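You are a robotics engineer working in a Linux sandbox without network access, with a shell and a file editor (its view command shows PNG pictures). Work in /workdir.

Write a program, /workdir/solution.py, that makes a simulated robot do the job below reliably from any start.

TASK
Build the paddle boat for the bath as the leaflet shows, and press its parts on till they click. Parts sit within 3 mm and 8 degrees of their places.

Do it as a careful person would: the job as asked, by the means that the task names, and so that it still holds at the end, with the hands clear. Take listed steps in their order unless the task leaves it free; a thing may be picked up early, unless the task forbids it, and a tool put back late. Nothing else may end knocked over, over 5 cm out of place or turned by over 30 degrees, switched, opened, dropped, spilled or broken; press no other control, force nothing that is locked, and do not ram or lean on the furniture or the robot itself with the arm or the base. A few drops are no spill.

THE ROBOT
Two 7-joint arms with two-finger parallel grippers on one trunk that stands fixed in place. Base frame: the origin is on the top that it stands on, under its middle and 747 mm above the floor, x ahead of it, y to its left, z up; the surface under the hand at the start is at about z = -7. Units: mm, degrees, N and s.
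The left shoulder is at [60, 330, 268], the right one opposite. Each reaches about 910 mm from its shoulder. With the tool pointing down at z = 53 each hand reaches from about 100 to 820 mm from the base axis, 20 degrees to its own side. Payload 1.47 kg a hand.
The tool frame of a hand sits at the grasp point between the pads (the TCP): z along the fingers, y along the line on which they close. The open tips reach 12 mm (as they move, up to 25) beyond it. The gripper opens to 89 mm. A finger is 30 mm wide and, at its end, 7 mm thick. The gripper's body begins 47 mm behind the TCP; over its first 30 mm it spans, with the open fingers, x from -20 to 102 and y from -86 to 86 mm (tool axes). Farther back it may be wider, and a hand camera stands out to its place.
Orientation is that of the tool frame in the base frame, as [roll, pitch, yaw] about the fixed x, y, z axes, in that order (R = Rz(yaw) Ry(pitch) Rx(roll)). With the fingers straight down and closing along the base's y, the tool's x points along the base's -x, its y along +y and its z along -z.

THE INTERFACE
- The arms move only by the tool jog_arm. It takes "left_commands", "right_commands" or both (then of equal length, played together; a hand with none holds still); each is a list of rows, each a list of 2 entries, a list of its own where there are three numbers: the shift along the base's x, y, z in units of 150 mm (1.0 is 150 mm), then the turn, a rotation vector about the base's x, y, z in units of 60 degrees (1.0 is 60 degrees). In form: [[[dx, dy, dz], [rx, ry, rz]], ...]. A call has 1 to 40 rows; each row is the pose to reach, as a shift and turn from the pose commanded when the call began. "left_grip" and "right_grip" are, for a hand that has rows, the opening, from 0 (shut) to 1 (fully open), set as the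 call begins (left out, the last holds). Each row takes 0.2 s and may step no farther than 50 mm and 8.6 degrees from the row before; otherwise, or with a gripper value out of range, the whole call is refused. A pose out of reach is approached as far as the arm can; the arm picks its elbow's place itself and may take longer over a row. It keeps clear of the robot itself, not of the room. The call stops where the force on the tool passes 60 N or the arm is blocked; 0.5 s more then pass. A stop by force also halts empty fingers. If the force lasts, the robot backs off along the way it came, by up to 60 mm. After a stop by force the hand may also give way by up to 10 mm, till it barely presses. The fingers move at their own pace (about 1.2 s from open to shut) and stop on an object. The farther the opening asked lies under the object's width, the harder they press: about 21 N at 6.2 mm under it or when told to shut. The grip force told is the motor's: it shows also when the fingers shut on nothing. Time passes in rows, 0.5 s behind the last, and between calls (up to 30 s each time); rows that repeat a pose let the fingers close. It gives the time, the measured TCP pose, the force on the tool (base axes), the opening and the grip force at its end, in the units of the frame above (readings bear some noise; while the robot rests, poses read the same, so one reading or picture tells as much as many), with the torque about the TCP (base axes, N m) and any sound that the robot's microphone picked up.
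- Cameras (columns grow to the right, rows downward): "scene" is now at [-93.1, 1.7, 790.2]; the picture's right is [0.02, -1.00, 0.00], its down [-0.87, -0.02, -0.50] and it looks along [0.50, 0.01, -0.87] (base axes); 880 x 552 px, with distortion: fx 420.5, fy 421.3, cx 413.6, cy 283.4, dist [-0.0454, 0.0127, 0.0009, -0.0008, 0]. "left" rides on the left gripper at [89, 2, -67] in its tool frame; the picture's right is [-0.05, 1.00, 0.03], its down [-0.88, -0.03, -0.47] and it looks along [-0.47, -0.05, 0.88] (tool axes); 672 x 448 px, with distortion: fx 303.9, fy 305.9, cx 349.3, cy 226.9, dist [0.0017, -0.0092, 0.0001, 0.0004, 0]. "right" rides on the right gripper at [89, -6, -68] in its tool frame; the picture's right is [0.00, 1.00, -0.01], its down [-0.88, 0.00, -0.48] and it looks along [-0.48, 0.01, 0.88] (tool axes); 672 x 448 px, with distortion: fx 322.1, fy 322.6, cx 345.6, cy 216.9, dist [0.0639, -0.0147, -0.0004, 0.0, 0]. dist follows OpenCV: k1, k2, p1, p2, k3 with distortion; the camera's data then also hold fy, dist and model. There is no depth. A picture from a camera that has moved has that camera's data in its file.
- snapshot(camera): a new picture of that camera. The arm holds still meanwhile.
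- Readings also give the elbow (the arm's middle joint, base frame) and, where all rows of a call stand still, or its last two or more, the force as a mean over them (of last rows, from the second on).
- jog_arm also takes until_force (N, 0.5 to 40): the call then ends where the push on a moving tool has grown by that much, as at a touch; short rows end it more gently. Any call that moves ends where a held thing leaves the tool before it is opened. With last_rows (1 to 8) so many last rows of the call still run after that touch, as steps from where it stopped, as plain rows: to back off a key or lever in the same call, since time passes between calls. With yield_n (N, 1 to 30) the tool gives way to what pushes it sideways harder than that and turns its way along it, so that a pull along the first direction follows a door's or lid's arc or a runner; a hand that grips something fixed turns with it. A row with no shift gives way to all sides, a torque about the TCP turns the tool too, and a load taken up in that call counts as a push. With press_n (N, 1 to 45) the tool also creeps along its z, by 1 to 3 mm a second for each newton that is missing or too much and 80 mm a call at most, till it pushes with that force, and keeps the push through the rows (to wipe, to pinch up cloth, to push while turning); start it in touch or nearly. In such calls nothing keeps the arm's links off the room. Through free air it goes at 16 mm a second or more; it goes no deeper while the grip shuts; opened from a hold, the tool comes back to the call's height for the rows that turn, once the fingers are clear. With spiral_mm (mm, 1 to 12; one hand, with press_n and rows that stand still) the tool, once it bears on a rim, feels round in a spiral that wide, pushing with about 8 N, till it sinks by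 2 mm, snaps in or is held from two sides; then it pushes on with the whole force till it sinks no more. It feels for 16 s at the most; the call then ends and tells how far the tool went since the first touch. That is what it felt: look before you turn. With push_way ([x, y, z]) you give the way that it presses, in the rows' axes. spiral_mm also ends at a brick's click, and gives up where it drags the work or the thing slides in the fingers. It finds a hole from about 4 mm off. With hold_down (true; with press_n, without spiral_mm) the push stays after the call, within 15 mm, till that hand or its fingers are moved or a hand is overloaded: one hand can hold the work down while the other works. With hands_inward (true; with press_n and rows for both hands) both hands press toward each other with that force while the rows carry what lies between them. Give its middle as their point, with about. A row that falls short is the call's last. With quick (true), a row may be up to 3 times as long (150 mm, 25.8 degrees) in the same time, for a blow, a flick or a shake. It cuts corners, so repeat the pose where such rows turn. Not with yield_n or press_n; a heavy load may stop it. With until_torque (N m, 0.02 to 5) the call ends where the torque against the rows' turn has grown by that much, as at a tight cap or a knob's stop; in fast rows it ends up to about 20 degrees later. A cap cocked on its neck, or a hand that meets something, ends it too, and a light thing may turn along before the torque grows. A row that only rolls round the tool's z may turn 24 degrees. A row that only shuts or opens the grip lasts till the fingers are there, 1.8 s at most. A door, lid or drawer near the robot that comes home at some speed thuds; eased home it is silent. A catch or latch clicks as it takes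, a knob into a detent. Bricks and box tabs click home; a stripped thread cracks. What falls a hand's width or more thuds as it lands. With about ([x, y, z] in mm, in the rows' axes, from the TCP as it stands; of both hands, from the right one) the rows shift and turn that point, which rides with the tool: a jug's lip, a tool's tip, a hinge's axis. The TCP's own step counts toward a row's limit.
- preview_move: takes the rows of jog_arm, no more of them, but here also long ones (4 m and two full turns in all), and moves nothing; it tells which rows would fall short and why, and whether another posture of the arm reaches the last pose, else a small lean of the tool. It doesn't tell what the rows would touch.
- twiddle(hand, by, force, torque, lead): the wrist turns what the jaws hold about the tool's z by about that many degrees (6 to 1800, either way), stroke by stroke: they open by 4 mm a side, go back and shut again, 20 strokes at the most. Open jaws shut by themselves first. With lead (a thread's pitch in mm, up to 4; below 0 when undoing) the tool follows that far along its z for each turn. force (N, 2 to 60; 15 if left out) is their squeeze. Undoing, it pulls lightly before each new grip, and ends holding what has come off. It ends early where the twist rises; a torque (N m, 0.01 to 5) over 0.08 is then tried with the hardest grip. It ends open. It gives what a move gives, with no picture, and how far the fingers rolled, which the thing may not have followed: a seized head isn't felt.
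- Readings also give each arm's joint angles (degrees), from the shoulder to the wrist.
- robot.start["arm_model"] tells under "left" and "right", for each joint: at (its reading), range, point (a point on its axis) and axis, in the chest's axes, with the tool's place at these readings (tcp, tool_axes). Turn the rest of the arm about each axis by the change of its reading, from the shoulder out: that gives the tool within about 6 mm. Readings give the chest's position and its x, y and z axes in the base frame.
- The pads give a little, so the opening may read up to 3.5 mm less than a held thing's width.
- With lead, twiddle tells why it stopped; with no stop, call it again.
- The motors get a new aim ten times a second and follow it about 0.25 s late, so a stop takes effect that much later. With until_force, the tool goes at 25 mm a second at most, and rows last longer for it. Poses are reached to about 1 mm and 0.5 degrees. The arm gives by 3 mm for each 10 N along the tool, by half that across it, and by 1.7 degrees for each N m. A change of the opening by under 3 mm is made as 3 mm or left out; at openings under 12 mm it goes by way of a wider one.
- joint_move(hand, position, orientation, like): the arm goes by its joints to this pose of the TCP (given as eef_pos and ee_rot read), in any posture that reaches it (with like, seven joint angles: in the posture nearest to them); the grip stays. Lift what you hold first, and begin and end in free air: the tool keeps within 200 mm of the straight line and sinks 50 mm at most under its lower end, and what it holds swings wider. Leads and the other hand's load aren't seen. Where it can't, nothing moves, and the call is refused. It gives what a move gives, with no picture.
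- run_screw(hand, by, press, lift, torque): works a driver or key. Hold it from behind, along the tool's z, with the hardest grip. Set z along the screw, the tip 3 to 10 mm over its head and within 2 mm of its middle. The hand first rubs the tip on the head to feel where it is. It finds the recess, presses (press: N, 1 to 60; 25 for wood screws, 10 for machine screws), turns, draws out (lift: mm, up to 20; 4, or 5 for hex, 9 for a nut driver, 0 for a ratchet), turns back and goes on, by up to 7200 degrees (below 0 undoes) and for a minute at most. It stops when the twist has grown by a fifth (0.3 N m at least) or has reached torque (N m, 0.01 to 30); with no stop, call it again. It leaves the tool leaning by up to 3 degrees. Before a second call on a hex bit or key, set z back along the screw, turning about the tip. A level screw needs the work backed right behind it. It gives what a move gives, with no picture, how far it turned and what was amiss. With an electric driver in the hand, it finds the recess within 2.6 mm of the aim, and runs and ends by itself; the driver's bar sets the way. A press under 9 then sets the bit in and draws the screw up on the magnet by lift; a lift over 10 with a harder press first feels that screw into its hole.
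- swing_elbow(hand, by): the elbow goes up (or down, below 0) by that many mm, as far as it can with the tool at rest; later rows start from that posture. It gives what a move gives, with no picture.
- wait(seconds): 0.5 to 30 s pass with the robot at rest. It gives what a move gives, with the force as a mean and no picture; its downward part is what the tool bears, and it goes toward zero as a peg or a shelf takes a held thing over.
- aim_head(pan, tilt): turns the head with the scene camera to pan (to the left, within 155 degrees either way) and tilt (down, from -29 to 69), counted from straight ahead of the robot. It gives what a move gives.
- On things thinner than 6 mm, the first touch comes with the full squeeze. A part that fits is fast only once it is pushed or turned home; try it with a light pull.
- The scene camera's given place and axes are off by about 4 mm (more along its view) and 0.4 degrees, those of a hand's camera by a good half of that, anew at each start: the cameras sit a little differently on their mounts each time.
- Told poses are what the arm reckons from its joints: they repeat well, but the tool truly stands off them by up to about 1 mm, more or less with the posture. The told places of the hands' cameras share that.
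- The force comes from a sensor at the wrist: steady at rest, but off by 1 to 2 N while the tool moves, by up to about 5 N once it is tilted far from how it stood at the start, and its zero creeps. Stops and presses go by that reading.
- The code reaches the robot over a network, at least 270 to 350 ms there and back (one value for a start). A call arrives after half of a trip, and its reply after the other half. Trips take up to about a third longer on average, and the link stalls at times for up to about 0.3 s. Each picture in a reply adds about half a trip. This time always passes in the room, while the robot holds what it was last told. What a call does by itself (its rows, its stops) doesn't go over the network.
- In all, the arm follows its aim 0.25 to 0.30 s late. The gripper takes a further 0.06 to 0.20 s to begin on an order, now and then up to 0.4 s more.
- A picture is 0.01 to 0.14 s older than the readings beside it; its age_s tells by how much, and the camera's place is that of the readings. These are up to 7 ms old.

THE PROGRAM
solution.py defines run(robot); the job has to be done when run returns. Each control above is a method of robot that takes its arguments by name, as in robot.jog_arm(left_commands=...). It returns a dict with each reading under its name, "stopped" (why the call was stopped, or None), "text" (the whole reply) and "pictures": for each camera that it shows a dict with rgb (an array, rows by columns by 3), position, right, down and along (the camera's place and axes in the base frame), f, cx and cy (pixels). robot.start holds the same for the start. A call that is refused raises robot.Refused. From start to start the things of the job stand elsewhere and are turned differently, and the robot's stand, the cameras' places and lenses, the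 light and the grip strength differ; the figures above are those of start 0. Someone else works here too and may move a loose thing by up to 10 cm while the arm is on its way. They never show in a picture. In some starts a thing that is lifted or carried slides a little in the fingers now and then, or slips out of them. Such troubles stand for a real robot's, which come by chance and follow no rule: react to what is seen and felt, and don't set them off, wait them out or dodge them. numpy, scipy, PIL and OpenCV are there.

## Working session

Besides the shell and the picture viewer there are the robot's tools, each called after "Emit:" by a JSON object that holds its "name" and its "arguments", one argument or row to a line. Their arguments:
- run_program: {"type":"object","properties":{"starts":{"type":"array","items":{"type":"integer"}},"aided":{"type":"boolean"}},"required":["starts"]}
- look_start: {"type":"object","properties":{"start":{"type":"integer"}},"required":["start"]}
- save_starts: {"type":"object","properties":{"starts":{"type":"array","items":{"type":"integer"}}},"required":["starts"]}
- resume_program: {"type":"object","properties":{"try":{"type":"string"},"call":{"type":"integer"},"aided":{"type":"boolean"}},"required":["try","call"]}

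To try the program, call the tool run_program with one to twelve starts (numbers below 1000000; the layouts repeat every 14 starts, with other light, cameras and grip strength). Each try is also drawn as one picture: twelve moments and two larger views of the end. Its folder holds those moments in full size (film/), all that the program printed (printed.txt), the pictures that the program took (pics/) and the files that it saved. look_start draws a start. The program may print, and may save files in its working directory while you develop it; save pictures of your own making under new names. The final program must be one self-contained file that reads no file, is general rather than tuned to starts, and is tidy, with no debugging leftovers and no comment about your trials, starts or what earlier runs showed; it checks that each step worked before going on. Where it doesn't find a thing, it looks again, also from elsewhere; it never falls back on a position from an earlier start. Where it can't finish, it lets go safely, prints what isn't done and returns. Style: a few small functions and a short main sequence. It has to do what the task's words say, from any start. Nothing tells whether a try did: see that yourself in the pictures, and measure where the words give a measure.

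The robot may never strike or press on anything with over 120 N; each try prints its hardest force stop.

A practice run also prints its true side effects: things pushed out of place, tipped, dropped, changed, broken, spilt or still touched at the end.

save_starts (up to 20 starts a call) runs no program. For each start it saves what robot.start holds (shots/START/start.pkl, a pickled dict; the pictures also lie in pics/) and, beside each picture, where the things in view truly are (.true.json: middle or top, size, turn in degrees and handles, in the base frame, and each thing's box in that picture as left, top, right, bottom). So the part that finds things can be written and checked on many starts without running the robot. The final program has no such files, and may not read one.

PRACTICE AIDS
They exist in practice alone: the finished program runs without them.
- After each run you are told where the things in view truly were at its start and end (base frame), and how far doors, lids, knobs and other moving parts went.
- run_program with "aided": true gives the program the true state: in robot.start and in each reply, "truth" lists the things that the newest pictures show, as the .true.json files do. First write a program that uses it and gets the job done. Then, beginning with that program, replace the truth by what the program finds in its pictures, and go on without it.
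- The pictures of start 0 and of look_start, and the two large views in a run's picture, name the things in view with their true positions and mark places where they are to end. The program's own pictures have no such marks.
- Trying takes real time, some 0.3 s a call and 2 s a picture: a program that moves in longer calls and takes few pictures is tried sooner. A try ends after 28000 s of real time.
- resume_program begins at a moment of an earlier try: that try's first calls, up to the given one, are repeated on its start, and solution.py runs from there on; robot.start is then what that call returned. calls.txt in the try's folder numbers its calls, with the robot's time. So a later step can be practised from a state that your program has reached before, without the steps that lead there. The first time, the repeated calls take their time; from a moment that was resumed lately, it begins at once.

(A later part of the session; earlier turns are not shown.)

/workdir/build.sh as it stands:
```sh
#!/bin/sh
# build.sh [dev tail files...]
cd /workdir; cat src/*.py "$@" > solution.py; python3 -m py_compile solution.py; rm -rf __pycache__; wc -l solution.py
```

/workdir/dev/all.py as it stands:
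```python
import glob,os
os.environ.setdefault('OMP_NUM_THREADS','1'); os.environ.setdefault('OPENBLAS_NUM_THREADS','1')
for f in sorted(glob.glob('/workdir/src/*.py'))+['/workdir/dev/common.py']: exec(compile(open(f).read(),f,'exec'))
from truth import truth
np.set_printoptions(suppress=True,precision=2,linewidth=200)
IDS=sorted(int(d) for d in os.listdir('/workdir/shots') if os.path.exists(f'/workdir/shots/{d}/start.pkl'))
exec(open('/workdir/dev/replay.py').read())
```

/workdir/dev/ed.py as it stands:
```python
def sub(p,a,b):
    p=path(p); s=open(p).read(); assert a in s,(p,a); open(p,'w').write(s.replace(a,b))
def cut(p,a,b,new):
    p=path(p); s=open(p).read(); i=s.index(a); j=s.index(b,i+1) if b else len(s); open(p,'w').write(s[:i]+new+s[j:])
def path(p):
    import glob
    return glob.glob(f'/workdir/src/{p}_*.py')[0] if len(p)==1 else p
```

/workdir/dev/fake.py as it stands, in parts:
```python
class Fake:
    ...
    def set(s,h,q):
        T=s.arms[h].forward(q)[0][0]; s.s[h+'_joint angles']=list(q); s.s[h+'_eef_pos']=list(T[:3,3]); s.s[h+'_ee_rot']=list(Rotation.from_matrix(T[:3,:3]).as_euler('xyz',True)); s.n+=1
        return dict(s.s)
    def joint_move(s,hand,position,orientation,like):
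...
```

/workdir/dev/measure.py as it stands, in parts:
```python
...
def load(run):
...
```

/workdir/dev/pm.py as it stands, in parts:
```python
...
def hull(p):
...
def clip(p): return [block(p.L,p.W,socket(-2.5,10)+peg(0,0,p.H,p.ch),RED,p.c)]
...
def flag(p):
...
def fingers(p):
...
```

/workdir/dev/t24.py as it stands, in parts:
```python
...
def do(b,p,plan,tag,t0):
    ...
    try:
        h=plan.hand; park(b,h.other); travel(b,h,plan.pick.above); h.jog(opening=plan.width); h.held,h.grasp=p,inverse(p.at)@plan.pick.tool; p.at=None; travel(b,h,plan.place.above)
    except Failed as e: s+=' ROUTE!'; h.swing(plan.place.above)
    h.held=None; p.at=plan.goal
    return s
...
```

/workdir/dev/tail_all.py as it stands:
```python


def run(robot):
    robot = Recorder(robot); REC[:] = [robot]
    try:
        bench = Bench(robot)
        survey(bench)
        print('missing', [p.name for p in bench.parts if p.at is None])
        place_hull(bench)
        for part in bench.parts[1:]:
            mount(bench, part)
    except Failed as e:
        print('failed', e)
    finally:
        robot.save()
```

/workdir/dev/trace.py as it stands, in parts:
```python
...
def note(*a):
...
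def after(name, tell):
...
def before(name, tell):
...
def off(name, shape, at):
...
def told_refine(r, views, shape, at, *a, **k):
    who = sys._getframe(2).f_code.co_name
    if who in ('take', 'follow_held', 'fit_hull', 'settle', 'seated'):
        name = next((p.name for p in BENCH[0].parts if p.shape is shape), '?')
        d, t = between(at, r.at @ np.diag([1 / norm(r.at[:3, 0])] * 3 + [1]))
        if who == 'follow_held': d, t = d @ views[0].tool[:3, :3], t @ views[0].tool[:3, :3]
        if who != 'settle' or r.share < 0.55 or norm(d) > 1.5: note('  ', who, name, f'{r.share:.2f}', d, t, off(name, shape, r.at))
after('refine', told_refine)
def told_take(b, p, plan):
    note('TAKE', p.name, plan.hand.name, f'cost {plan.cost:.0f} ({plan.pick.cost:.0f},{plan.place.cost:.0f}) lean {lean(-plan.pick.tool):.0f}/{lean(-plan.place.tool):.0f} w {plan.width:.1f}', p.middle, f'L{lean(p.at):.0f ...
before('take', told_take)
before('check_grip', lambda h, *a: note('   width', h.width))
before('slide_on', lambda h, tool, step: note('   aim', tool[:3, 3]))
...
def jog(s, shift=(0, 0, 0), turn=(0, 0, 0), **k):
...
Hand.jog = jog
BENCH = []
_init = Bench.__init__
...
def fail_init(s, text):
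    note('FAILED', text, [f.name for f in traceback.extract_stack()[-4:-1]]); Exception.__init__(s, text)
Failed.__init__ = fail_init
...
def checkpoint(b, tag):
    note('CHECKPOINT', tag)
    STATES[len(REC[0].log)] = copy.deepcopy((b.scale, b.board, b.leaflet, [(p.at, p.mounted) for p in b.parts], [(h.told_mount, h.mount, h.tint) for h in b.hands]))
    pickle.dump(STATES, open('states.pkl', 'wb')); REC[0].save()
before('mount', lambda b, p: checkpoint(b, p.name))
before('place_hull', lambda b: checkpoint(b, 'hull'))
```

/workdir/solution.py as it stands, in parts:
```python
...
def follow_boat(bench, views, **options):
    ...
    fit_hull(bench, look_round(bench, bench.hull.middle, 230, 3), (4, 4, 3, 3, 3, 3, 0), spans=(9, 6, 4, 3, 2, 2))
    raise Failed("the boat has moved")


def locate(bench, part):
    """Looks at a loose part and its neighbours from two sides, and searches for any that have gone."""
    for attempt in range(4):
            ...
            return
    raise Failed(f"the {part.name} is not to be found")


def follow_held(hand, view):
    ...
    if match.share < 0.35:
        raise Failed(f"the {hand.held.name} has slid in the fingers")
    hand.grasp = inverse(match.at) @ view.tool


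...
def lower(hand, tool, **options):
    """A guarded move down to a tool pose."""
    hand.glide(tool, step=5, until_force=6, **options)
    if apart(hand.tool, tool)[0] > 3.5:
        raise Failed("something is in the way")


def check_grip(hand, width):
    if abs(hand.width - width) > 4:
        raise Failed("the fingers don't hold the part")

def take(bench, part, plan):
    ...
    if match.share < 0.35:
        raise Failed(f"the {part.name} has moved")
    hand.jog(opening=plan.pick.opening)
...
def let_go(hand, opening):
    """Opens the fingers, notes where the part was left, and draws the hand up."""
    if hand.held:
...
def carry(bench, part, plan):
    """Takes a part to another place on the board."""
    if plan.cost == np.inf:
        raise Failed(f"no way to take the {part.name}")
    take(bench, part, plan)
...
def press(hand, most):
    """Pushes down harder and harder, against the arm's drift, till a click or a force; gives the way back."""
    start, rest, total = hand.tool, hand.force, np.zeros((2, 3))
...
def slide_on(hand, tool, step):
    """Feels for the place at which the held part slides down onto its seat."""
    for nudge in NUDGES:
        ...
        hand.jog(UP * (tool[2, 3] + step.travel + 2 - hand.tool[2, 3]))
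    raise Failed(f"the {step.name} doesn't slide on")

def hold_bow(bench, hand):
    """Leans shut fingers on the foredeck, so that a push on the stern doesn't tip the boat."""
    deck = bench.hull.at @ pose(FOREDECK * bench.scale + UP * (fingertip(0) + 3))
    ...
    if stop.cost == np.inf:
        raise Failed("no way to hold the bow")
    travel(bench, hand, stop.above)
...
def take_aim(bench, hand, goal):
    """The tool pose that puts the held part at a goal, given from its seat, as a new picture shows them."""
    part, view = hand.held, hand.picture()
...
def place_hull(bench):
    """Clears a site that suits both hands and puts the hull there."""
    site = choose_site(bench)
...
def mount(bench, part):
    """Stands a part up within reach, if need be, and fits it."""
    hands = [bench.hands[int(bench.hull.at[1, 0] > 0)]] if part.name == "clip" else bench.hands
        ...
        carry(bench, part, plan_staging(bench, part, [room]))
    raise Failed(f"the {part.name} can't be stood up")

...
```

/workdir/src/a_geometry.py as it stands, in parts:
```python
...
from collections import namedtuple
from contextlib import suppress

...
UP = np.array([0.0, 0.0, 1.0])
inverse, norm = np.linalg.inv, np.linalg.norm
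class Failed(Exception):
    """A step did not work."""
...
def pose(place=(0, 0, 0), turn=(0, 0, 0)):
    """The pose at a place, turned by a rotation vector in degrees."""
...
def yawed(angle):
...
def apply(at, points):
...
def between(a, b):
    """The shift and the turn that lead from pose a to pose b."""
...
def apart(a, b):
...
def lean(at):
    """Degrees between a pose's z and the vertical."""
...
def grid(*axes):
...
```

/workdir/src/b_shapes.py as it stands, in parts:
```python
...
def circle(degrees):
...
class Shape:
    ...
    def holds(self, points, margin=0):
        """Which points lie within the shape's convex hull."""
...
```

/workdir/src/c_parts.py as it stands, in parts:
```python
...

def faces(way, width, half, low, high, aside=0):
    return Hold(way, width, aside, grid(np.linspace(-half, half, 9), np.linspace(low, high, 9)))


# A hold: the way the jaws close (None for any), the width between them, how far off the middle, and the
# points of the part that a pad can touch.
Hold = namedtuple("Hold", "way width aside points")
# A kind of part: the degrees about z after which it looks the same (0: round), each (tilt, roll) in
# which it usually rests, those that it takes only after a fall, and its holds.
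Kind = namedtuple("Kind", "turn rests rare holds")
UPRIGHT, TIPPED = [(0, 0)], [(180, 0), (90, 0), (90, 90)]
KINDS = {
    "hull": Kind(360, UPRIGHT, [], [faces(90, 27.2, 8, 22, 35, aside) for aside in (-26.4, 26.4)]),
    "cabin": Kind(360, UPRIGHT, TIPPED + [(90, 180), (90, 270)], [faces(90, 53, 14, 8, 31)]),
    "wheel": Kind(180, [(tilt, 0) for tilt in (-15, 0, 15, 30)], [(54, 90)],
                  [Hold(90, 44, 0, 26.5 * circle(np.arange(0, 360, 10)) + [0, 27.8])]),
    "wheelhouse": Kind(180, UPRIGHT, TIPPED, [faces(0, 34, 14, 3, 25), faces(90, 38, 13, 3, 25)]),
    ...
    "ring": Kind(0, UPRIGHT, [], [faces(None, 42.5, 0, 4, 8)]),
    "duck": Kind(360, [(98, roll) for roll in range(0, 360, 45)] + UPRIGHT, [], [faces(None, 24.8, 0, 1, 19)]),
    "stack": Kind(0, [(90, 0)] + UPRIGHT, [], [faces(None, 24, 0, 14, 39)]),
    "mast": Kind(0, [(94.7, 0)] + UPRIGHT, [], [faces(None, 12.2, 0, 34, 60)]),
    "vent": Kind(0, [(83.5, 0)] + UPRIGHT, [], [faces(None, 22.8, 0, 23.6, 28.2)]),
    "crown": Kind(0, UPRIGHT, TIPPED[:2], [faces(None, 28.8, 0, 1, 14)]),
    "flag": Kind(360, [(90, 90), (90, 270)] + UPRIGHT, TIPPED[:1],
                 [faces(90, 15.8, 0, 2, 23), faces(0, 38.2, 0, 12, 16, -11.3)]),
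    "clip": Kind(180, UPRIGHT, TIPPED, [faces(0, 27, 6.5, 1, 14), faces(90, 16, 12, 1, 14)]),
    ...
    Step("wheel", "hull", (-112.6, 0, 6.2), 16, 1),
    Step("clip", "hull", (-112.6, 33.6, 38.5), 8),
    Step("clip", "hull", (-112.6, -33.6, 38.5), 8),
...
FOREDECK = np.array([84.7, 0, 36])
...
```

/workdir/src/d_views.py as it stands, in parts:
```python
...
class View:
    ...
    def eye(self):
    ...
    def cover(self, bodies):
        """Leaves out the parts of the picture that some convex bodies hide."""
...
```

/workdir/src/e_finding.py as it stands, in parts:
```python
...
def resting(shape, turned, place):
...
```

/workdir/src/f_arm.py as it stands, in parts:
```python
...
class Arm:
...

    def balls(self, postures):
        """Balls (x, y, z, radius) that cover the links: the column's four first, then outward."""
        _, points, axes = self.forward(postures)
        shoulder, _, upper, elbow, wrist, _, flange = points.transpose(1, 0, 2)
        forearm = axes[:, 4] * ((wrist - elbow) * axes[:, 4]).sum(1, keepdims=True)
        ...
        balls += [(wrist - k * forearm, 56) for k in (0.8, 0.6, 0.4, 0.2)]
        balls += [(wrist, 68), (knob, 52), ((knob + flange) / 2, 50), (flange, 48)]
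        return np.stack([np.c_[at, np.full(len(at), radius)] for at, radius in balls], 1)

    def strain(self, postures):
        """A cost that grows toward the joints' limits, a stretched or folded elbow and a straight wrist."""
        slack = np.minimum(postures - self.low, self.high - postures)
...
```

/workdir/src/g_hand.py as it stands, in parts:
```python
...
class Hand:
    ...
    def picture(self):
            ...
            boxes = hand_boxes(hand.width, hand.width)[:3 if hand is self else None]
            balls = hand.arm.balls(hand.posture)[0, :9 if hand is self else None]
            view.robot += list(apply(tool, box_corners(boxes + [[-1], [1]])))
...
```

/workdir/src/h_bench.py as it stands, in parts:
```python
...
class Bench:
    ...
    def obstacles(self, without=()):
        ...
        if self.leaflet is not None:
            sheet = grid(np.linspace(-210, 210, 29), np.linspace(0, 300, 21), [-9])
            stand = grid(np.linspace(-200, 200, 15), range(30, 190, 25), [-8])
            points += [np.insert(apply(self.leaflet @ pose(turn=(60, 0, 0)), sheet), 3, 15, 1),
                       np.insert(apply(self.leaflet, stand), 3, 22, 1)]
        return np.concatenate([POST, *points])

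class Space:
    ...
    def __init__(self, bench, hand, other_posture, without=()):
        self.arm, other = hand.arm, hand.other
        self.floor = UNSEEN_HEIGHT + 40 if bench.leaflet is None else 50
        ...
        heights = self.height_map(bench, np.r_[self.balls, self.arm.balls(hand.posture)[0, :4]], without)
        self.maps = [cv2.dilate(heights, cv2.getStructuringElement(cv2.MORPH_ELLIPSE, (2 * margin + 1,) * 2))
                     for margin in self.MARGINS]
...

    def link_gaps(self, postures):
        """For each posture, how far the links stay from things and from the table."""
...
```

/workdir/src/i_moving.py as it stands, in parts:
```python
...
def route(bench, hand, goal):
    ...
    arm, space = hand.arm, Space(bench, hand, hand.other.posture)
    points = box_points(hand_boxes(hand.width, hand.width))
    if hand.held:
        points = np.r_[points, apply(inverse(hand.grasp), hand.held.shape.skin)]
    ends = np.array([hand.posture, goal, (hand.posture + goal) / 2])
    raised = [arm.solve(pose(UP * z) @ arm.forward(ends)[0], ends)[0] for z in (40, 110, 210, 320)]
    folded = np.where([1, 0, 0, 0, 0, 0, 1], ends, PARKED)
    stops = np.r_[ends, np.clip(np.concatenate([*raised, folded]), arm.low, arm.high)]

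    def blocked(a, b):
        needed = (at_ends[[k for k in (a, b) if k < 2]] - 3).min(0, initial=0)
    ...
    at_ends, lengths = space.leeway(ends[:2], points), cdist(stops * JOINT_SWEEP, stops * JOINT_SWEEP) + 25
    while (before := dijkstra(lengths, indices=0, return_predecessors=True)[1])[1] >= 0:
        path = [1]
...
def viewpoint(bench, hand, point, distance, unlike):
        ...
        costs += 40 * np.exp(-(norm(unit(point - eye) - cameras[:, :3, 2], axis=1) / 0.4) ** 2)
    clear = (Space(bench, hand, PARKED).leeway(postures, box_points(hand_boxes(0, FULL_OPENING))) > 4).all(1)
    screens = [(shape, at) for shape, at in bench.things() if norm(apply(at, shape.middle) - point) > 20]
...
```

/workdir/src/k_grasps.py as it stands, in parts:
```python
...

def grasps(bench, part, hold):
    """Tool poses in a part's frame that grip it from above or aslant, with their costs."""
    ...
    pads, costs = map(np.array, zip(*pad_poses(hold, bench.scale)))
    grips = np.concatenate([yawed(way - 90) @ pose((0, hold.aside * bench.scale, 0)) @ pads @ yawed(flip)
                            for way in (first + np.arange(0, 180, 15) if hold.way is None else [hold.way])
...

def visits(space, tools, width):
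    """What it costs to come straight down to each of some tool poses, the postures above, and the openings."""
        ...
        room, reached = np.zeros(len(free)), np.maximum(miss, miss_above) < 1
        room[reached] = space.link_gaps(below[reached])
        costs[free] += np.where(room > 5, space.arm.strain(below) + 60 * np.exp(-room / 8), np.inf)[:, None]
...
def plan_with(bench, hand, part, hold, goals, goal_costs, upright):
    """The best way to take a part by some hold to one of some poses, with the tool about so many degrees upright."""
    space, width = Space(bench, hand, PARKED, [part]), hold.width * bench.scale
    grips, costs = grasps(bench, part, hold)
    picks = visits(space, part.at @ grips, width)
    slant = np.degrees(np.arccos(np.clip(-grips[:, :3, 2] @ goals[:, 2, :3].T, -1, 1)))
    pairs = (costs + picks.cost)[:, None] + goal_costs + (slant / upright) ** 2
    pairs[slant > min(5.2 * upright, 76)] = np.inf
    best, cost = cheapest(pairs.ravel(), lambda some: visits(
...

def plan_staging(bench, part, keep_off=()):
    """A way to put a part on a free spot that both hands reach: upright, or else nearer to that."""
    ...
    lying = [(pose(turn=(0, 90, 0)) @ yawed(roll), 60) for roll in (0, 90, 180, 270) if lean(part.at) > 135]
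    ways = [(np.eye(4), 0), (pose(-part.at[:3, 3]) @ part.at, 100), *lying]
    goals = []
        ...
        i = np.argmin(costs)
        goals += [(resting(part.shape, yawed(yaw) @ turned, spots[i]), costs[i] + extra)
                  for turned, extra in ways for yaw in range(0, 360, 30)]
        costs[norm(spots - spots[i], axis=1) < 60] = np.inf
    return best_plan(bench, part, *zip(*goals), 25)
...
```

View /workdir/v/a.png

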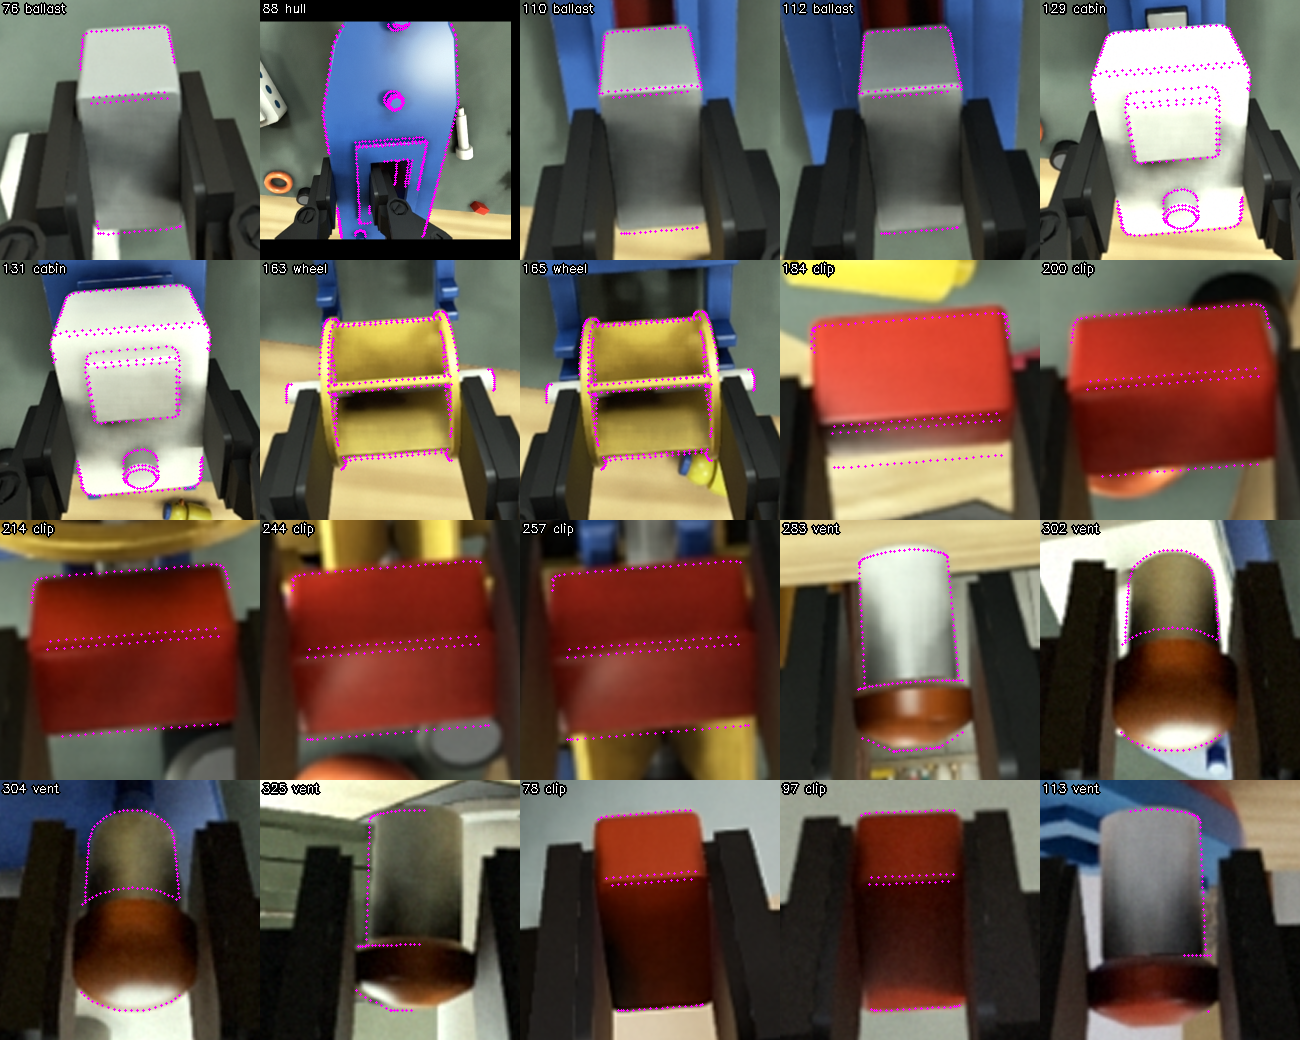

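```bash
cd /workdir && cp -r src src_011 && cat > /tmp/e.py <<'E'
exec(open('dev/ed.py').read())
sub('a','from contextlib import suppress','from contextlib import contextmanager, nullcontext, suppress')
# ---- holds
cut('c','def faces(','# A kind of part','''def faces(way, width, half, low, high, aside=0):
    """A hold on two sides, with the jaws closing at some angle about z, or at any if that is None."""
    points = grid(np.linspace(-half, half, 9), np.linspace(low, high, 9))
    return Hold(way, pose((0, aside, 0)), width, points)


def ends(length, radius):
    """A hold on the top and the bottom."""
    return Hold(0, pose(UP * length / 2, (90, 0, 0)), length, radius * circle(np.arange(0, 360, 10)))


# A hold: its angle about z, a frame along whose y the jaws close, the width between them, and the points
# (x, z) that a pad can touch.
Hold = namedtuple("Hold", "way frame width points")
''')
sub('c','Hold(90, 44, 0, 26.5','Hold(90, pose(), 44, 26.5')
sub('c','[faces(None, 24.8, 0, 1, 19)]),','\n                 [faces(None, 24.8, 0, 1, 19), ends(44, 6)]),')
sub('c','[], \n','[],\n')
sub('c','[faces(None, 24, 0, 14, 39)]','[faces(None, 24, 0, 14, 39), ends(47, 6)]')
sub('c','[faces(None, 22.8, 0, 23.6, 28.2)]','[faces(None, 22.8, 0, 23.6, 28.2), ends(34, 4)]')
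sub('c','faces(0, 38.2, 0, 12, 16, -11.3)]','faces(0, 38.2, 0, 12, 16, -11.3), ends(24, 7)]')
sub('c','33.6, 38.5), 8)','33.6, 40), 6)')
# ---- arm
cut('f','    def balls(self','        shoulder, _, upper','''    def balls(self, postures, width):
        """Balls (x, y, z, radius) that cover the arm: the column's four first, the gripper's seven last."""
        tools, points, axes = self.forward(postures)
''')
sub('f','''(flange, 48)]
''','''(flange, 48)]
        gripper = [(0, side * width / 2, z, 35 - z) for side in (-1, 1) for z in (10, -20)]
        gripper += [(0, 0, -60, 65), (0, 0, -120, 70), (85, 0, -80, 50)]
        balls += [(tools[:, :3] @ [x, y, z, 1], radius) for x, y, z, radius in gripper]
''')
sub('g','hand.arm.balls(hand.posture)[0, :9 if hand is self else None]','hand.arm.balls(hand.posture, hand.width)[0, :9 if hand is self else -7]')
# ---- space
cut('h','        self.arm, other = hand.arm','        self.maps =','''        self.arm, self.floor = hand.arm, UNSEEN_HEIGHT + 40 if bench.leaflet is None else 50
        self.balls, self.other_arm = bench.obstacles(without), hand.other.arm.balls(other_posture, hand.other.width)[0]
        columns = self.other_arm[:6], self.arm.balls(hand.posture, 0)[0, :4]
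        heights = self.height_map(bench, np.concatenate([self.balls, *columns]), without)
''')
cut('h','    def link_gaps',None,'''    def link_gaps(self, postures, width):
        """For each posture, how far the links stay from things and the table, and the arm from the other one."""
        def gap(a, b):
            return (cdist(a[:, :3], b[:, :3]) - a[:, 3:] - b[:, 3]).min()

        return np.array([(gap(own[:-7], self.balls), (own[:-7, 2] - own[:-7, 3]).min(), gap(own, self.other_arm))
                         for own in self.arm.balls(postures, width)[:, 6:]]).reshape(-1, 3)

    def leeway(self, postures, width, load=()):
        """By how much a hand with its load and the links exceed the distances that they keep on their way."""
        tools, points = self.arm.forward(postures)[0], np.array([*box_points(hand_boxes(width, width)), *load])
        return np.c_[self.hand_gaps(tools, points, slice(1, None, 2)) - 15, self.link_gaps(postures, width) - 12,
                     (tools[:, 2, :3] @ points.T).min(1) + tools[:, 2, 3] - self.floor]
''')
cut('h','            sheet = grid','        return np.concatenate([POST','''            sheet = grid(np.linspace(-210, 210, 29), np.linspace(0, 300, 21), [-9])
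            stand = grid(np.linspace(-200, 200, 15), range(30, 190, 25), [-8])
            points += [np.c_[apply(self.leaflet @ pose(turn=(60, 0, 0)), sheet), 15 + sheet[:, 1] / 15],
                       np.insert(apply(self.leaflet, stand), 3, 22, 1)]
''')
cut('i','    points = box_points(hand_boxes(hand.width','    ends = np.array','''    load = apply(inverse(hand.grasp), hand.held.shape.skin) if hand.held else ()
''')
cut('i','    def blocked(a, b)','    while (before','''    at_ends, places = space.leeway(ends[:2], hand.width, load), arm.forward(ends[:2])[0][:, :3, 3]

    def blocked(a, b):
        way = np.linspace(stops[a], stops[b], int(np.abs((stops[a] - stops[b]) * JOINT_SWEEP).max()) + 3)
        near_end = cdist(arm.forward(way)[0][:, :3, 3], places) < 80
        needed = (near_end[..., None] * (at_ends - 3)).min(1, initial=0)
        return (space.leeway(way, hand.width, load) < needed).any()

    lengths = cdist(stops * JOINT_SWEEP, stops * JOINT_SWEEP) + 25
''')
sub('i','arm.high)]\n\n    at_ends','arm.high)]\n    at_ends')
sub('i','leeway(postures, box_points(hand_boxes(0, FULL_OPENING))) > 4)','leeway(postures, hand.width) > 10)')
# ---- grasps
cut('k','    grips = np.concatenate([yawed(way - 90)','def visits','''    frame = pose(hold.frame[:3, 3] * (bench.scale - 1)) @ hold.frame
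    grips = np.concatenate([yawed(way - 90) @ frame @ pads @ yawed(flip) for flip in (0, 180)
                            for way in (first + np.arange(0, 180, 15) if hold.way is None else [hold.way])])
    tools = part.at @ grips
    costs = np.resize(costs, len(grips)) + (lean(-tools) / 25) ** 2 + bench.restless * bench.random.random(len(grips))
    keep = (lean(-tools) < 76) & (np.abs(tools[:, 2, 1]) < 0.45)
    keep[keep] = [fits_in_hand(part.shape, grip, hold.width * bench.scale) for grip in grips[keep]]
    return grips[keep], costs[keep]


''')
sub('k','def grasps(bench','''def fits_in_hand(shape, grip, width):
    """Whether nothing of a gripped shape sticks into the fingers or the palm."""
    x, y, z = ((shape.edge[::len(shape.edge) // 400 + 1] - grip[:3, 3]) @ grip[:3, :3]).T
    return not np.any((np.abs(x) < 17) & (z < fingertip(width)) & ((np.abs(np.abs(y) - width / 2 - 5) < 4) | (z < -44)))


def grasps(bench''')
sub('k','space.link_gaps(below[reached])','space.link_gaps(below[reached], width).min(1)')
sub('k','''    space, width = Space(bench, hand, PARKED, [part]), hold.width * bench.scale
    grips, costs = grasps(bench, part, hold)
''','''    grips, costs = grasps(bench, part, hold)
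    if not len(grips):
        return NO_PLAN
    space, width = Space(bench, hand, PARKED, [part]), hold.width * bench.scale
''')
E
python3 /tmp/e.py && cat > src/l_skills.py <<'E'


# ---------------------------------------------------------------- keeping track

def locate_boat(bench):
    """Measures the boat's pose anew, after a wider look if it has gone."""
    for distance in (330, 400, 470):
        if fit_hull(bench, look_round(bench, bench.hull.middle, 230, 3), (4, 4, 1, 1, 1, 3, 0),
                    spans=(12, 8, 5, 3, 2, 2)):
            return
        with suppress(Failed):
            find_hull(bench, look_round(bench, bench.hull.middle, distance, 2), 0)
    raise Failed("the boat is not to be found")


def locate(bench, part):
    """Looks at a loose part and its neighbours from two sides, and searches for any that have gone."""
    for attempt in range(4):
        if part.at is None:
            find_parts(bench, sweep(bench, 240 + 40 * attempt), 0.48)
            continue
        place, known = np.r_[part.middle[:2], bench.board[2, 3] + 15], len(bench.placed())
        views = look_round(bench, place, 200, 2)
        for other in bench.loose():
            if norm((other.middle - place)[:2]) < 110:
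                settle(bench, views, other)
        seen = part.at is not None
        if len(bench.placed()) < known:
            find_parts(bench, views + look_round(bench, place, 330, 2), 0.5)
        if seen:
            return
    raise Failed(f"the {part.name} is not to be found")


def follow_held(hand, view):
    """Notes it if a view shows that the held part has slid in the fingers."""
    shape, at = hand.held.shape, view.tool @ inverse(hand.grasp)
    now, share = fit([view], shape, at, (2, 0.5, 2, 1, 5, 1, 0), frame=view.tool @ pose(UP * 15),
                     spans=(16, 12, 8, 5, 3, 2, 2))
    if share < 0.35:
        raise Failed(f"the {hand.held.name} has slid in the fingers")
    shift, turn = apart(at @ pose(shape.middle), now @ pose(shape.middle))
    if shift > 2.5 or turn > 8:
        hand.grasp = inverse(now) @ view.tool


def take_aim(bench, hand, goal):
    """The tool pose that puts the held part at a goal, given from its seat, as a new picture shows them."""
    part, parent, view = hand.held, bench.parent(hand.held), hand.picture()
    follow_held(hand, view)
    view.cover([*view.robot, apply(view.tool @ inverse(hand.grasp), part.shape.corners)])
    focus = apply(inverse(bench.hull.at), bench.seat(part)[:3, 3])
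    if not fit_hull(bench, [view], (4, 4, 0, 0, 0, 3, 0), spans=(12, 8, 5, 3, 2, 2), focus=focus):
        raise Failed("the boat has moved")
    seat = bench.seat(part)
    if parent is not bench.hull:
        at, share = fit([view], parent.shape, parent.at, (0.5, 0.5, 0, 0, 0, 0, 0), bench.things([parent]),
                        spans=(4, 3, 2, 2), focus=np.array(part.step.place))
        seat = at @ inverse(parent.at) @ seat if share > 0.5 else seat
    return seat @ goal @ hand.grasp


def check_seated(bench, hand, part):
    """Looks whether a part sits in its place, from above and, if that leaves a doubt, from other sides."""
    views = [hand.picture()]
    while True:
        match = refine(views, part.shape, part.at, bench.things([part]), (1, 1, 1, 0, 0, 0, 0))
        if match.share > 0.4 and apart(match.at, part.at)[0] < 3:
            return
        if len(views) > 1:
            part.mounted = False
            raise Failed(f"the {part.name} isn't in its place")
        views = look_round(bench, part.middle, 200, 3)


# ---------------------------------------------------------------- handling

def lower(hand, tool, **options):
    """A guarded move down to a tool pose."""
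    hand.glide(tool, step=5, until_force=6, **options)
    if apart(hand.tool, tool)[0] > 3.5:
        raise Failed("something is in the way")


def check_grip(hand, width):
    if abs(hand.width - width) > 4:
        raise Failed("the fingers don't hold the part")


def let_go(hand, opening):
    """Opens the fingers, notes where the part was left, and draws the hand up."""
    if hand.held:
        hand.held.at, hand.held = hand.tool @ inverse(hand.grasp), None
    hand.jog(opening=opening)
    hand.jog(UP * HOVER)
    hand.jog(opening=FULL_OPENING)


def grip_part(bench, part, plan):
    """Goes over a part, makes sure that it is still there, and shuts the fingers on it."""
    hand, grip = plan.hand, inverse(part.at) @ plan.pick.tool
    park(bench, hand.other)
    travel(bench, hand, plan.pick.above)
    match = refine([hand.picture()], part.shape, part.at, bench.things([part]), (1, 1, 0, 0, 0, 0, 0))
    if match.share < 0.3:
        raise Failed(f"the {part.name} has moved")
    try:
        hand.jog(opening=plan.pick.opening)
        lower(hand, match.at @ grip)
        slip, twist = between(np.eye(4), inverse(match.at @ grip) @ hand.tool)
        hand.jog(opening=0)
        check_grip(hand, plan.width)
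    except Failed:
        let_go(hand, plan.pick.opening)
        raise
    hand.held, hand.grasp, part.at = part, grip @ pose(slip * [1, 0, 1], twist * [0, 1, 0]), None


def put_back(bench, plan):
    """Returns a held part to where it was taken, unless it has slipped out."""
    hand = plan.hand
    hand.jog(UP * np.clip(plan.place.tool[2, 3] + HOVER - hand.tool[2, 3], 0, HOVER))
    if hand.width > 5:
        with suppress(Failed):
            park(bench, hand.other)
            travel(bench, hand, plan.pick.above)
        hand.jog(UP * (plan.pick.tool[2, 3] - hand.tool[2, 3]), step=5, until_force=4)
    let_go(hand, plan.pick.opening)


@contextmanager
def holding(bench, part, plan):
    """Takes a part over its goal and lets it go at the end; after a failure, puts it back."""
    if plan.cost == np.inf:
        raise Failed(f"no way to take the {part.name}")
    grip_part(bench, part, plan)
    try:
        plan.hand.jog(UP * HOVER)
        check_grip(plan.hand, plan.width)
        travel(bench, plan.hand, plan.place.above)
        check_grip(plan.hand, plan.width)
        yield plan.hand
    except Failed:
        put_back(bench, plan)
        raise
    let_go(plan.hand, plan.place.opening)


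def carry(bench, part, plan):
    """Takes a part to another place on the board."""
    with holding(bench, part, plan) as hand:
        follow_held(hand, hand.picture())
        lower(hand, pose(UP * -0.5) @ plan.goal @ hand.grasp)


def press(hand, most):
    """Pushes down harder and harder, against the arm's drift, till a click or a force; gives the way back."""
    start, rest, total = hand.tool, hand.force, np.zeros((2, 3))
    while not hand.clicked and (push := hand.force - rest)[2] < most and (depth := -total[0, 2]) < 50:
        stride = min(2 + 0.6 * depth, 7, (most + 3 - push[2]) * (depth + 1) / max(push[2], 1))
        shift, turn = between(hand.tool, start)
        move = (total + [shift + 0.15 * push, turn]) * (depth + stride) / max(depth, 2) - total
        move[0, 2] = -stride
        total += move
        if hand.jog(*move):
            return 0 * total
    return between(pose(start[:3, 3] + total[0], total[1]) @ pose(-start[:3, 3]) @ start, hand.tool)


NUDGES = np.r_[[(0, 0)], 1.2 * circle([0, 180, 90, 270]), 1.7 * circle([45, 225, 135, 315]), 2.4 * circle([0, 180])]


def slide_on(hand, tool, step):
    """Feels for the place at which the held part slides down onto its seat."""
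    for nudge in NUDGES:
        aim = pose(tool[:3, :2] @ nudge * [1, 1, 0]) @ tool
        hand.glide(pose(UP * (step.travel + 3)) @ aim, step=5)
        hand.glide(aim, step=1.5, until_force=4)
        if hand.clicked or hand.tool[2, 3] - tool[2, 3] < min(0.55 * step.travel, 4.5):
            return
        hand.jog(UP * (tool[2, 3] + step.travel + 2 - hand.tool[2, 3]))
    raise Failed(f"the {step.name} doesn't slide on")


@contextmanager
def bow_held(bench, hand):
    """Leans shut fingers on the foredeck, so that a push on the stern doesn't tip the boat."""
    deck = bench.hull.at @ pose(FOREDECK * bench.scale + UP * (fingertip(0) + 3))
    ways = visits(Space(bench, hand, hand.other.posture), np.array([deck @ yawed(a) @ DOWN for a in (90, 270)]), 0)
    stop = min(map(Stop._make, zip(*ways)), key=lambda way: way.cost)
    if stop.cost == np.inf:
        raise Failed("no way to hold the bow")
    try:
        hand.jog(opening=0)
        travel(bench, hand, stop.above)
        lower(hand, stop.tool)
        hand.jog(UP * -7, step=1.5, until_force=3)
        hand.clicked = False
        press(hand, 15)
        yield
    finally:
        hand.jog(UP * (HOVER + 25))
        park(bench, hand)
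        hand.jog(opening=FULL_OPENING)


def fit_on(bench, part, plan):
    """Takes a part to its seat and, if it has a catch, presses it on till that clicks."""
    goal = inverse(bench.seat(part)) @ plan.goal
    with holding(bench, part, plan) as hand:
        tool = take_aim(bench, hand, goal)
        with bow_held(bench, hand.other) if part.name == "clip" else nullcontext():
            lower(hand, pose(UP * (part.step.travel + 10)) @ tool)
            hand.clicked = False
            slide_on(hand, take_aim(bench, hand, goal), part.step)
            if not part.step.drop:
                hand.jog(*press(hand, 47))
                if not hand.clicked:
                    raise Failed(f"the {part.name} doesn't click")
    part.at, part.mounted = bench.seat(part) @ pose(UP * -part.step.drop) @ goal, True
    if part.step.drop:
        check_seated(bench, hand, part)


# ---------------------------------------------------------------- the job

def work_room(site):
    return apply(site, grid(range(-150, 151, 20), range(-70, 71, 20), [0]))


def place_hull(bench):
    """Clears a site that suits both hands and puts the hull there."""
    site = choose_site(bench)
    for part in bench.loose():
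        if crowding(bench, part, site) > 0:
            locate(bench, part)
            carry(bench, part, plan_staging(bench, part, [work_room(site)]))
    carry(bench, bench.hull, best_plan(bench, bench.hull, [site], [0], 25))
    measure_hull(bench, look_round(bench, bench.hull.middle, 215, 3))


def mount(bench, part):
    """Stands a part up within reach, if need be, and fits it."""
    hands = [bench.hands[int(bench.hull.at[1, 0] > 0)]] if part.name == "clip" else bench.hands
    for moves in range(4):
        locate(bench, part)
        plan = plan_fitting(bench, part, hands) if lean(part.at) < 50 else NO_PLAN
        if plan.cost < (150 if moves else 45):
            return fit_on(bench, part, plan)
        carry(bench, part, plan_staging(bench, part, [work_room(bench.hull.at)]))
    raise Failed(f"the {part.name} can't be stood up")


def persist(bench, step, *arguments):
    """Tries a step several times, each time after a new look at the boat and in a somewhat other way."""
    for bench.restless in range(0, 30, 5):
        try:
            if bench.restless and step is not survey:
                locate_boat(bench)
            return step(bench, *arguments)
        except Failed as failure:
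            reason = failure
    raise reason


def run(robot):
    bench = Bench(robot)
    try:
        persist(bench, survey)
        persist(bench, place_hull)
        for part in bench.parts[1:]:
            persist(bench, mount, part)
    except Failed as failure:
        print(f"Stopped: {failure}. Not fitted:", ", ".join(p.name for p in bench.parts[1:] if not p.mounted))
    for hand in bench.hands:
        with suppress(Failed):
            park(bench, hand)
E
cat > dev/recorder.py <<'E'


import pickle, time


class Recorder:
    def __init__(self, robot):
        self._r, self.start, self.Refused, self.log, self.spent = robot, robot.start, robot.Refused, [], {}

    def __getattr__(self, name):
        def call(**k):
            t0 = time.time()
            try:
                reply = getattr(self._r, name)(**k)
            except self._r.Refused as e:
                self.log.append((name, k, str(e)))
                raise
            self.log.append((name, k, {**self.strip(reply), 'wall': time.time() - t0}))
            return reply
        return call

    def strip(self, reply):
        r = dict(reply)
        r['pictures'] = {c: {k: v for k, v in p.items() if k != 'rgb'} for c, p in reply.get('pictures', {}).items()}
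        return r

    def save(self):
        pickle.dump((self.strip(self.start), self.log), open('log.pkl', 'wb'))
E
python3 - <<'E'
s=open('/workdir/dev/trace.py').read()
s=s.replace("('take', 'follow_held', 'fit_hull', 'settle', 'seated')","('grip_part', 'fit_hull', 'settle', 'check_seated')").replace("before('take', told_take)","before('grip_part', told_take)")
s=s.replace("        if who == 'follow_held': d, t = d @ views[0].tool[:3, :3], t @ views[0].tool[:3, :3]\n","")
s=s.replace("def told_take(","""def told_fit(r, views, shape, at, *a, **k):
    who = sys._getframe(2).f_code.co_name
    if who in ('follow_held', 'take_aim'):
        name = next((p.name for p in BENCH[0].parts if p.shape is shape), '?'); m = pose(shape.middle); d, t = between(at @ m, r[0] @ m); T = views[0].tool[:3, :3]
        note('  ', who, name, f'{r[1]:.2f}', d @ T, t @ T, off(name, shape, at))
after('fit', told_fit)
def told_take(""")
s=s.replace("before('check_grip', lambda h, *a: note('   width', h.width))","before('check_grip', lambda h, w: abs(h.width - w) > 1.5 and note('   width', h.width))")
s=s.replace("""    note('FAILED', text, [f.name for f in traceback.extract_stack()[-4:-1]]); Exception.__init__(s, text)""","""    note('FAILED', text, [f.name for f in traceback.extract_stack()[-5:-1] if f.name != 'g']); Exception.__init__(s, text)
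    if 'no place' not in text: FAILS.append(text); print(len(REC[0].log), text[:80])""").replace("BENCH = []","BENCH = []; FAILS = []; LIMIT = [99]")
s=s.replace("    note('CHECKPOINT', tag)","    note('CHECKPOINT', tag)").replace("REC[0].save()\n","REC[0].save()\n    if len(FAILS) >= LIMIT[0]: raise Enough()\nclass Enough(BaseException): pass\n")
s+='''
def restore(robot, run, call):
    start, log = pickle.load(open(f'/workdir/runs/{run}/log.pkl', 'rb')); first = dict(start)
    for c, p in start['pictures'].items(): p['rgb'] = np.zeros((448, 672, 3), np.uint8)
    robot.start = first; b = Bench(robot)
    for n, a, r in log[:call]:
        if n != 'snapshot' and not isinstance(r, str): b.hands[0].readings.update(r)
    robot.log[:] = log[:call]; pickle.dump((run, call), open('resumed.pkl', 'wb'))
    s, b.board, b.leaflet, parts, hands = pickle.load(open(f'/workdir/runs/{run}/states.pkl', 'rb'))[call]
    b.move_boat(parts[0][0] @ np.diag([s] * 3 + [1]))
    for p, (a, m) in zip(b.parts, parts): p.at, p.mounted = a, m
    for h, v in zip(b.hands, hands): h.told_mount, h.mount, h.tint = v
    return b
def traced(body, limit=99):
    def go(robot):
        robot = Recorder(robot); REC[:] = [robot]; LIMIT[0] = limit; t0 = time.time()
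        try:
            body(robot)
        except Enough:
            print('enough')
        finally:
            robot.save(); print('wall', round(time.time() - t0), 'cpu', round(time.process_time()))
    return go
'''
open('/workdir/dev/trace.py','w').write(s)
open('/workdir/dev/tail_all.py','w').write("run = traced(run, 5)\n")
E
sed -i 's/h.jog(opening=plan.width); h.held/h.jog(opening=plan.width); h.held/; s/h.held=None; p.at=plan.goal/h.held=None; p.at=plan.goal; h.jog(opening=88.8)/' dev/t24.py; sed -i "s/return dict(s.s)/return {**s.s,'stopped':None}/" dev/fake.py
(python3 dev/t24.py 0 4 > /tmp/a.txt 2>&1 & python3 dev/t24.py 13 1 > /tmp/b.txt 2>&1; wait); cat /tmp/a.txt /tmp/b.txt
```

```text
== 0 site [509.  34.] 120 1s; hull r5(0,0) 0/0; ballas r11(0,3) 1/0; cabin r5(0,0) 1/0; wheel ~[inf] NONE; wheel  NONE; clip r46(12,5) 18/20; clip~[inf] r14(1,1) 10/10; clip r20(0,7) 0/0; vent~ l39(4,4) 13/70; vent l12(0,3) 0/0; vent~ r147(6,13) 42/42; vent~ l27(5,0) 43/40; vent l14(0,3) 0/0; stack~ r33(4,7) 20/70; stack l5(0,0) 0/0; wheelh l34(7,1) 16/20; ring r25(6,3) 0/0; crown r13(1,3) 0/0; roof l34(14,1) 9/10; duck~ l91(51,11) 29/70; duck r11(0,3) 0/0; mast~ l74(35,7) 25/70; mast l5(0,0) 0/0; flag~ l112(1,1) 1/1; flag~ l87(55,4) 71/20; flag l10(0,0) 0/0 58
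== 4 site [456.  61.] 90 3s; vent~ r36(7,2) 43/40; hull r5(0,0) 0/0; ballas r12(0,3) 1/0; cabin r5(0,0) 0/0; wheel r8(0,0) 10/0; clip~[inf] l42(19,1) 11/10; clip r19(0,5) 0/0; clip~[inf] l15(1,0) 3/0; clip r18(0,5) 0/0; vent l13(0,3) 0/0; vent~ r32(6,0) 53/30; vent r14(0,6) 0/0; stack~ r26(7,0) 50/40; stack r6(0,0) 0/0; wheelh r28(10,0) 20/20; ring~[72] r84(35,27) 19/20; ring r25(5,3) 0/0; crown r13(1,3) 0/0; roof r13(0,1) 1/0; duck~ l129(12,1) 22/22; duck~ l49(13,7) 68/30; duck r11(0,3) 0/0; mast~ r60(22,8) 25/70; mast r5(0,0) 0/0; flag~ r144(17,10) 1/1; flag~ r109(1,1) 1/1; flag~ r109(1,1) 1/1 61
== 13 site [281. 132.] 90 6s; wheel~ r29(0,0) 0/0; clip~ r40(1,1) 1/0; hull l18(7,1) 40/40; ballas l19(2,2) 10/10; cabin l11(4,2) 1/0; wheel r7(0,0) 0/0; clip r21(3,5) 0/0; clip~[inf] l51(22,1) 32/30; clip r18(0,5) 0/0; vent~ r86(37,8) 19/70; vent r12(0,3) 0/0; vent~ r126(1,0) 2/2; vent~ r121(1,1) 2/2; vent~ r37(4,1) 48/40; stack~ l62(13,6) 19/70; stack r5(0,0) 0/0; wheelh l8(0,3) 2/0; ring l27(7,4) 1/0; crown l47(17,3) 19/20; roof l18(1,2) 10/10; duck~ l55(20,5) 58/40; duck r11(0,3) 0/0; mast~ l24(1,2) 33/70; mast r6(0,0) 0/0; flag~ l113(1,0) 2/2; flag~ l94(63,3) 71/20; flag r13(0,6) 0/0 63
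== 1 site [329. 105.] -105 7s; clip~ r20(1,0) 1/0; clip~ r40(4,0) 3/0; vent~ r61(5,2) 46/40; hull r7(2,0) 10/10; ballas l19(3,2) 10/10; cabin l5(0,0) 1/0; wheel r8(0,0) 0/0; clip l19(1,6) 0/0; clip l22(1,7) 10/10; vent l11(0,3) 0/0; vent~ r61(20,3) 8/70; vent r14(0,6) 0/0; stack~ l43(3,2) 30/60; stack r5(0,0) 0/0; wheelh l6(1,1) 12/0; ring l33(14,4) 0/0; crown l15(2,3) 1/0; roof l15(2,1) 3/0; duck~ l40(4,5) 68/30; duck l11(0,3) 0/0; mast~ r94(62,2) 25/70; mast r5(0,0) 0/0; flag~ l112(2,0) 2/2; flag~ l109(1,1) 2/2; flag~ l109(1,1) 2/2 60
```

```bash
cd /workdir && cat > /tmp/e.py <<'E'
exec(open('dev/ed.py').read())
sub('k','def plan_staging(bench, part, keep_off=()):','def plan_staging(bench, part, keep_off=(), urge=100):')
sub('k','@ part.at, 100), *lying]','@ part.at, urge), *lying]')
sub('k','''        goals += [(resting(part.shape, yawed(yaw) @ turned, spots[i]), costs[i] + extra)
                  for turned, extra in ways for yaw in range(0, 360, 30)]
''','''        for (turned, extra), yaw in itertools.product(ways, range(0, 360, 30)):
            goal = resting(part.shape, yawed(yaw) @ turned, spots[i])
            goals.append((goal, costs[i] + extra + 10 * goal[0, 2]))
''')
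sub('l','[work_room(bench.hull.at)]))','[work_room(bench.hull.at)], 100 + 150 * moves))')
E
python3 /tmp/e.py; grep CHECKPOINT runs/011_start1/trace.txt runs/011_start2/trace.txt
cat > dev/tail_x.py <<'E'
def body(robot):
    b = restore(robot, '011_start1', CALL); flag = b.parts[-1]
    for k in range(2):
        try:
            locate(b, flag); print('flag', flag.at[:3, 3], lean(flag.at))
            if lean(flag.at) < 20: break
            carry(b, flag, plan_staging(b, flag, [], 1000))
        except Failed as e:
            print(e)
    locate(b, flag); print('flag', flag.at[:3, 3], lean(flag.at))
run = traced(body)
E
python3 -c "
import pickle; print('CALL =',min(pickle.load(open('runs/011_start1/states.pkl','rb'))))" | tee -a dev/tail_x.py; ./build.sh dev/recorder.py dev/trace.py dev/tail_x.py
```

```text
runs/011_start1/trace.txt:63 CHECKPOINT hull
runs/011_start2/trace.txt:64 CHECKPOINT hull
runs/011_start2/trace.txt:98 CHECKPOINT ballast
runs/011_start2/trace.txt:117 CHECKPOINT cabin
runs/011_start2/trace.txt:150 CHECKPOINT wheel
runs/011_start2/trace.txt:170 CHECKPOINT clip
runs/011_start2/trace.txt:230 CHECKPOINT clip
runs/011_start2/trace.txt:268 CHECKPOINT vent
runs/011_start2/trace.txt:311 CHECKPOINT vent
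CALL = 63
1766 solution.py
```

Emit:
{"name": "resume_program", "arguments": {
  "try": "011_start1",
  "call": 63,
  "aided": true
}}

```text
start 1: the program ran to its end; ended at 206 s after 42 calls; force stops 0; side effects: none; picture: runs/012_start1/film.png
truly, at the start (base frame, mm): boat hull middle [283.0, 321.0, 31.0], turned -153.0 degrees; ballast block middle [239.0, 519.0, 16.0], turned -85.0 degrees; paddle wheel middle [506.0, 96.0, 35.0], turned 64.0 degrees; life ring middle [476.0, 353.0, 12.0], turned 19.0 degrees; boat cabin middle [499.0, 465.0, 27.0], turned -165.0 degrees; axle clip middle [396.0, 168.0, 14.0], turned -100.0 degrees; axle clip middle [353.0, 55.0, 14.0], turned -97.0 degrees; deck vent middle [357.0, 141.0, 17.0], turned 47.0 degrees; deck vent middle [202.0, 100.0, 14.0], turned -162.0 degrees; wheelhouse middle [597.0, 613.0, 20.0], turned 166.0 degrees; smokestack middle [373.0, 608.0, 19.0], turned -139.0 degrees; wheelhouse roof middle [259.0, 593.0, 7.0], turned -14.0 degrees; smokestack crown middle [341.0, 462.0, 14.0], turned -66.0 degrees; duck captain middle [430.0, 27.0, 19.0], turned -94.0 degrees; boat mast middle [528.0, 182.0, 15.0], turned -149.0 degrees; boat flag middle [440.0, -55.0, 14.0], turned 104.0 degrees
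truly, at the end (base frame, mm): boat hull middle [283.0, 321.0, 31.0], turned -153.0 degrees; ballast block middle [239.0, 519.0, 16.0], turned -85.0 degrees; paddle wheel middle [506.0, 96.0, 35.0], turned 64.0 degrees; axle clip middle [396.0, 168.0, 14.0], turned -100.0 degrees; axle clip middle [353.0, 55.0, 14.0], turned -97.0 degrees; deck vent middle [202.0, 100.0, 14.0], turned -162.0 degrees; smokestack middle [373.0, 608.0, 19.0], turned -139.0 degrees; wheelhouse roof middle [259.0, 593.0, 7.0], turned -14.0 degrees; smokestack crown middle [341.0, 462.0, 14.0], turned -66.0 degrees; duck captain middle [430.0, 27.0, 19.0], turned -94.0 degrees; boat flag middle [256.0, 17.0, 15.0], turned -76.0 degrees; teal pajama top middle [279.0, -271.0, 21.0], its own corners (two of the hem, then the upper outer ends) [[291.0, -325.0, 2.0], [274.0, -266.0, 1.0], [346.0, -252.0, 0.0], [157.0, -289.0, 1.0]], the middle of its top edge [255.0, -219.0, 1.0], 22% lying open; bath boat board middle [421.0, 290.0, 3.0], turned -102.0 degrees; folded pajama top middle [532.0, -363.0, 30.0], turned -12.0 degrees; folded pajama top middle [532.0, -355.0, 9.0], turned -13.0 degrees
flag [424.7 -46.   14.8] 90.09710844816476
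flag [271.2  10.1  14.8] 89.2551463548642
flag [271.4   9.2  15.4] 91.76317000862291
wall 114 cpu 11
```

```bash
cd /workdir && cat runs/012_start1/trace.txt; ls runs/012_start1/pics | grep png | tail -14; python3 -c "
import pickle,collections
s,log=pickle.load(open('runs/012_start1/log.pkl','rb')); d=collections.defaultdict(list)
for n,a,r in log[63:]: d[n].append(r['wall'])
for n,v in d.items(): print(n,len(v),round(sum(v),1))
print([r['t'] for n,a,r in log[60:] if 't' in r][::26])"; head -3 runs/012_start1/calls.txt
```

```text
67 TAKE flag right cost 1004 (0,1) lean 0/0 w 25.4 [439.9 -54.6  14.8] L90 -> [270.6   9.3  14.5] L90 t 120.0
72    grip_part flag 0.81 [-0.2 -0.3  0. ] [0. 0. 0.] err [-0.4  0.1  0.8] lean 90/90
78    follow_held flag 0.84 [-0.4 -0.   0.3] [0.3 1.7 0.1] err [-0.2  0.5  0.3] lean 90/90
86 TAKE flag left cost 1003 (1,1) lean 2/2 w 25.4 [256.1  18.7  15.5] L89 -> [270.5   9.3  14.5] L89 t 164.3
91    grip_part flag 0.66 [-0.1  0.7  0. ] [-0. -0.  0.] err [-0.   0.4  0.5] lean 89/90
97    follow_held flag 0.71 [-0.1 -0.1  1.9] [0.  2.3 0.2] err [0.  0.8 1.9] lean 89/90
082_left.png
085_left.png
087_left.png
094_right.png
101_right.png
109_right.png
111_right.png
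117_left.png
124_left.png
131_left.png
134_left.png
joint_move 16 49.6
snapshot 10 10.5
jog_arm 16 43.6
[109.7, 186.1]
1 1.1 s jog_arm
2 2.3 s jog_arm
3 4.8 s joint_move
```

```bash
cd /workdir && cat > dev/tail_x.py <<'E'
def body(robot):
    b = restore(robot, '011_start1', 63); flag = b.parts[-1]; h = b.hands[1]
    plan = plan_with(b, h, flag, flag.kind.holds[1], flag.at[None], np.zeros(1), 1000) 
    flag.kind = flag.kind._replace(holds=flag.kind.holds[1:2])
    plan = best_plan(b, flag, [flag.at], [0], 25, [h])
    park(b, h.other); travel(b, h, plan.pick.above); h.jog(opening=plan.pick.opening); lower(h, plan.pick.tool); h.picture()
    h.jog(opening=0); print(h.width, plan.width); h.picture(); h.jog(UP * 30); h.picture(); print(h.width)
run = traced(body)
E
./build.sh dev/recorder.py dev/trace.py dev/tail_x.py
```

```text
1762 solution.py
```

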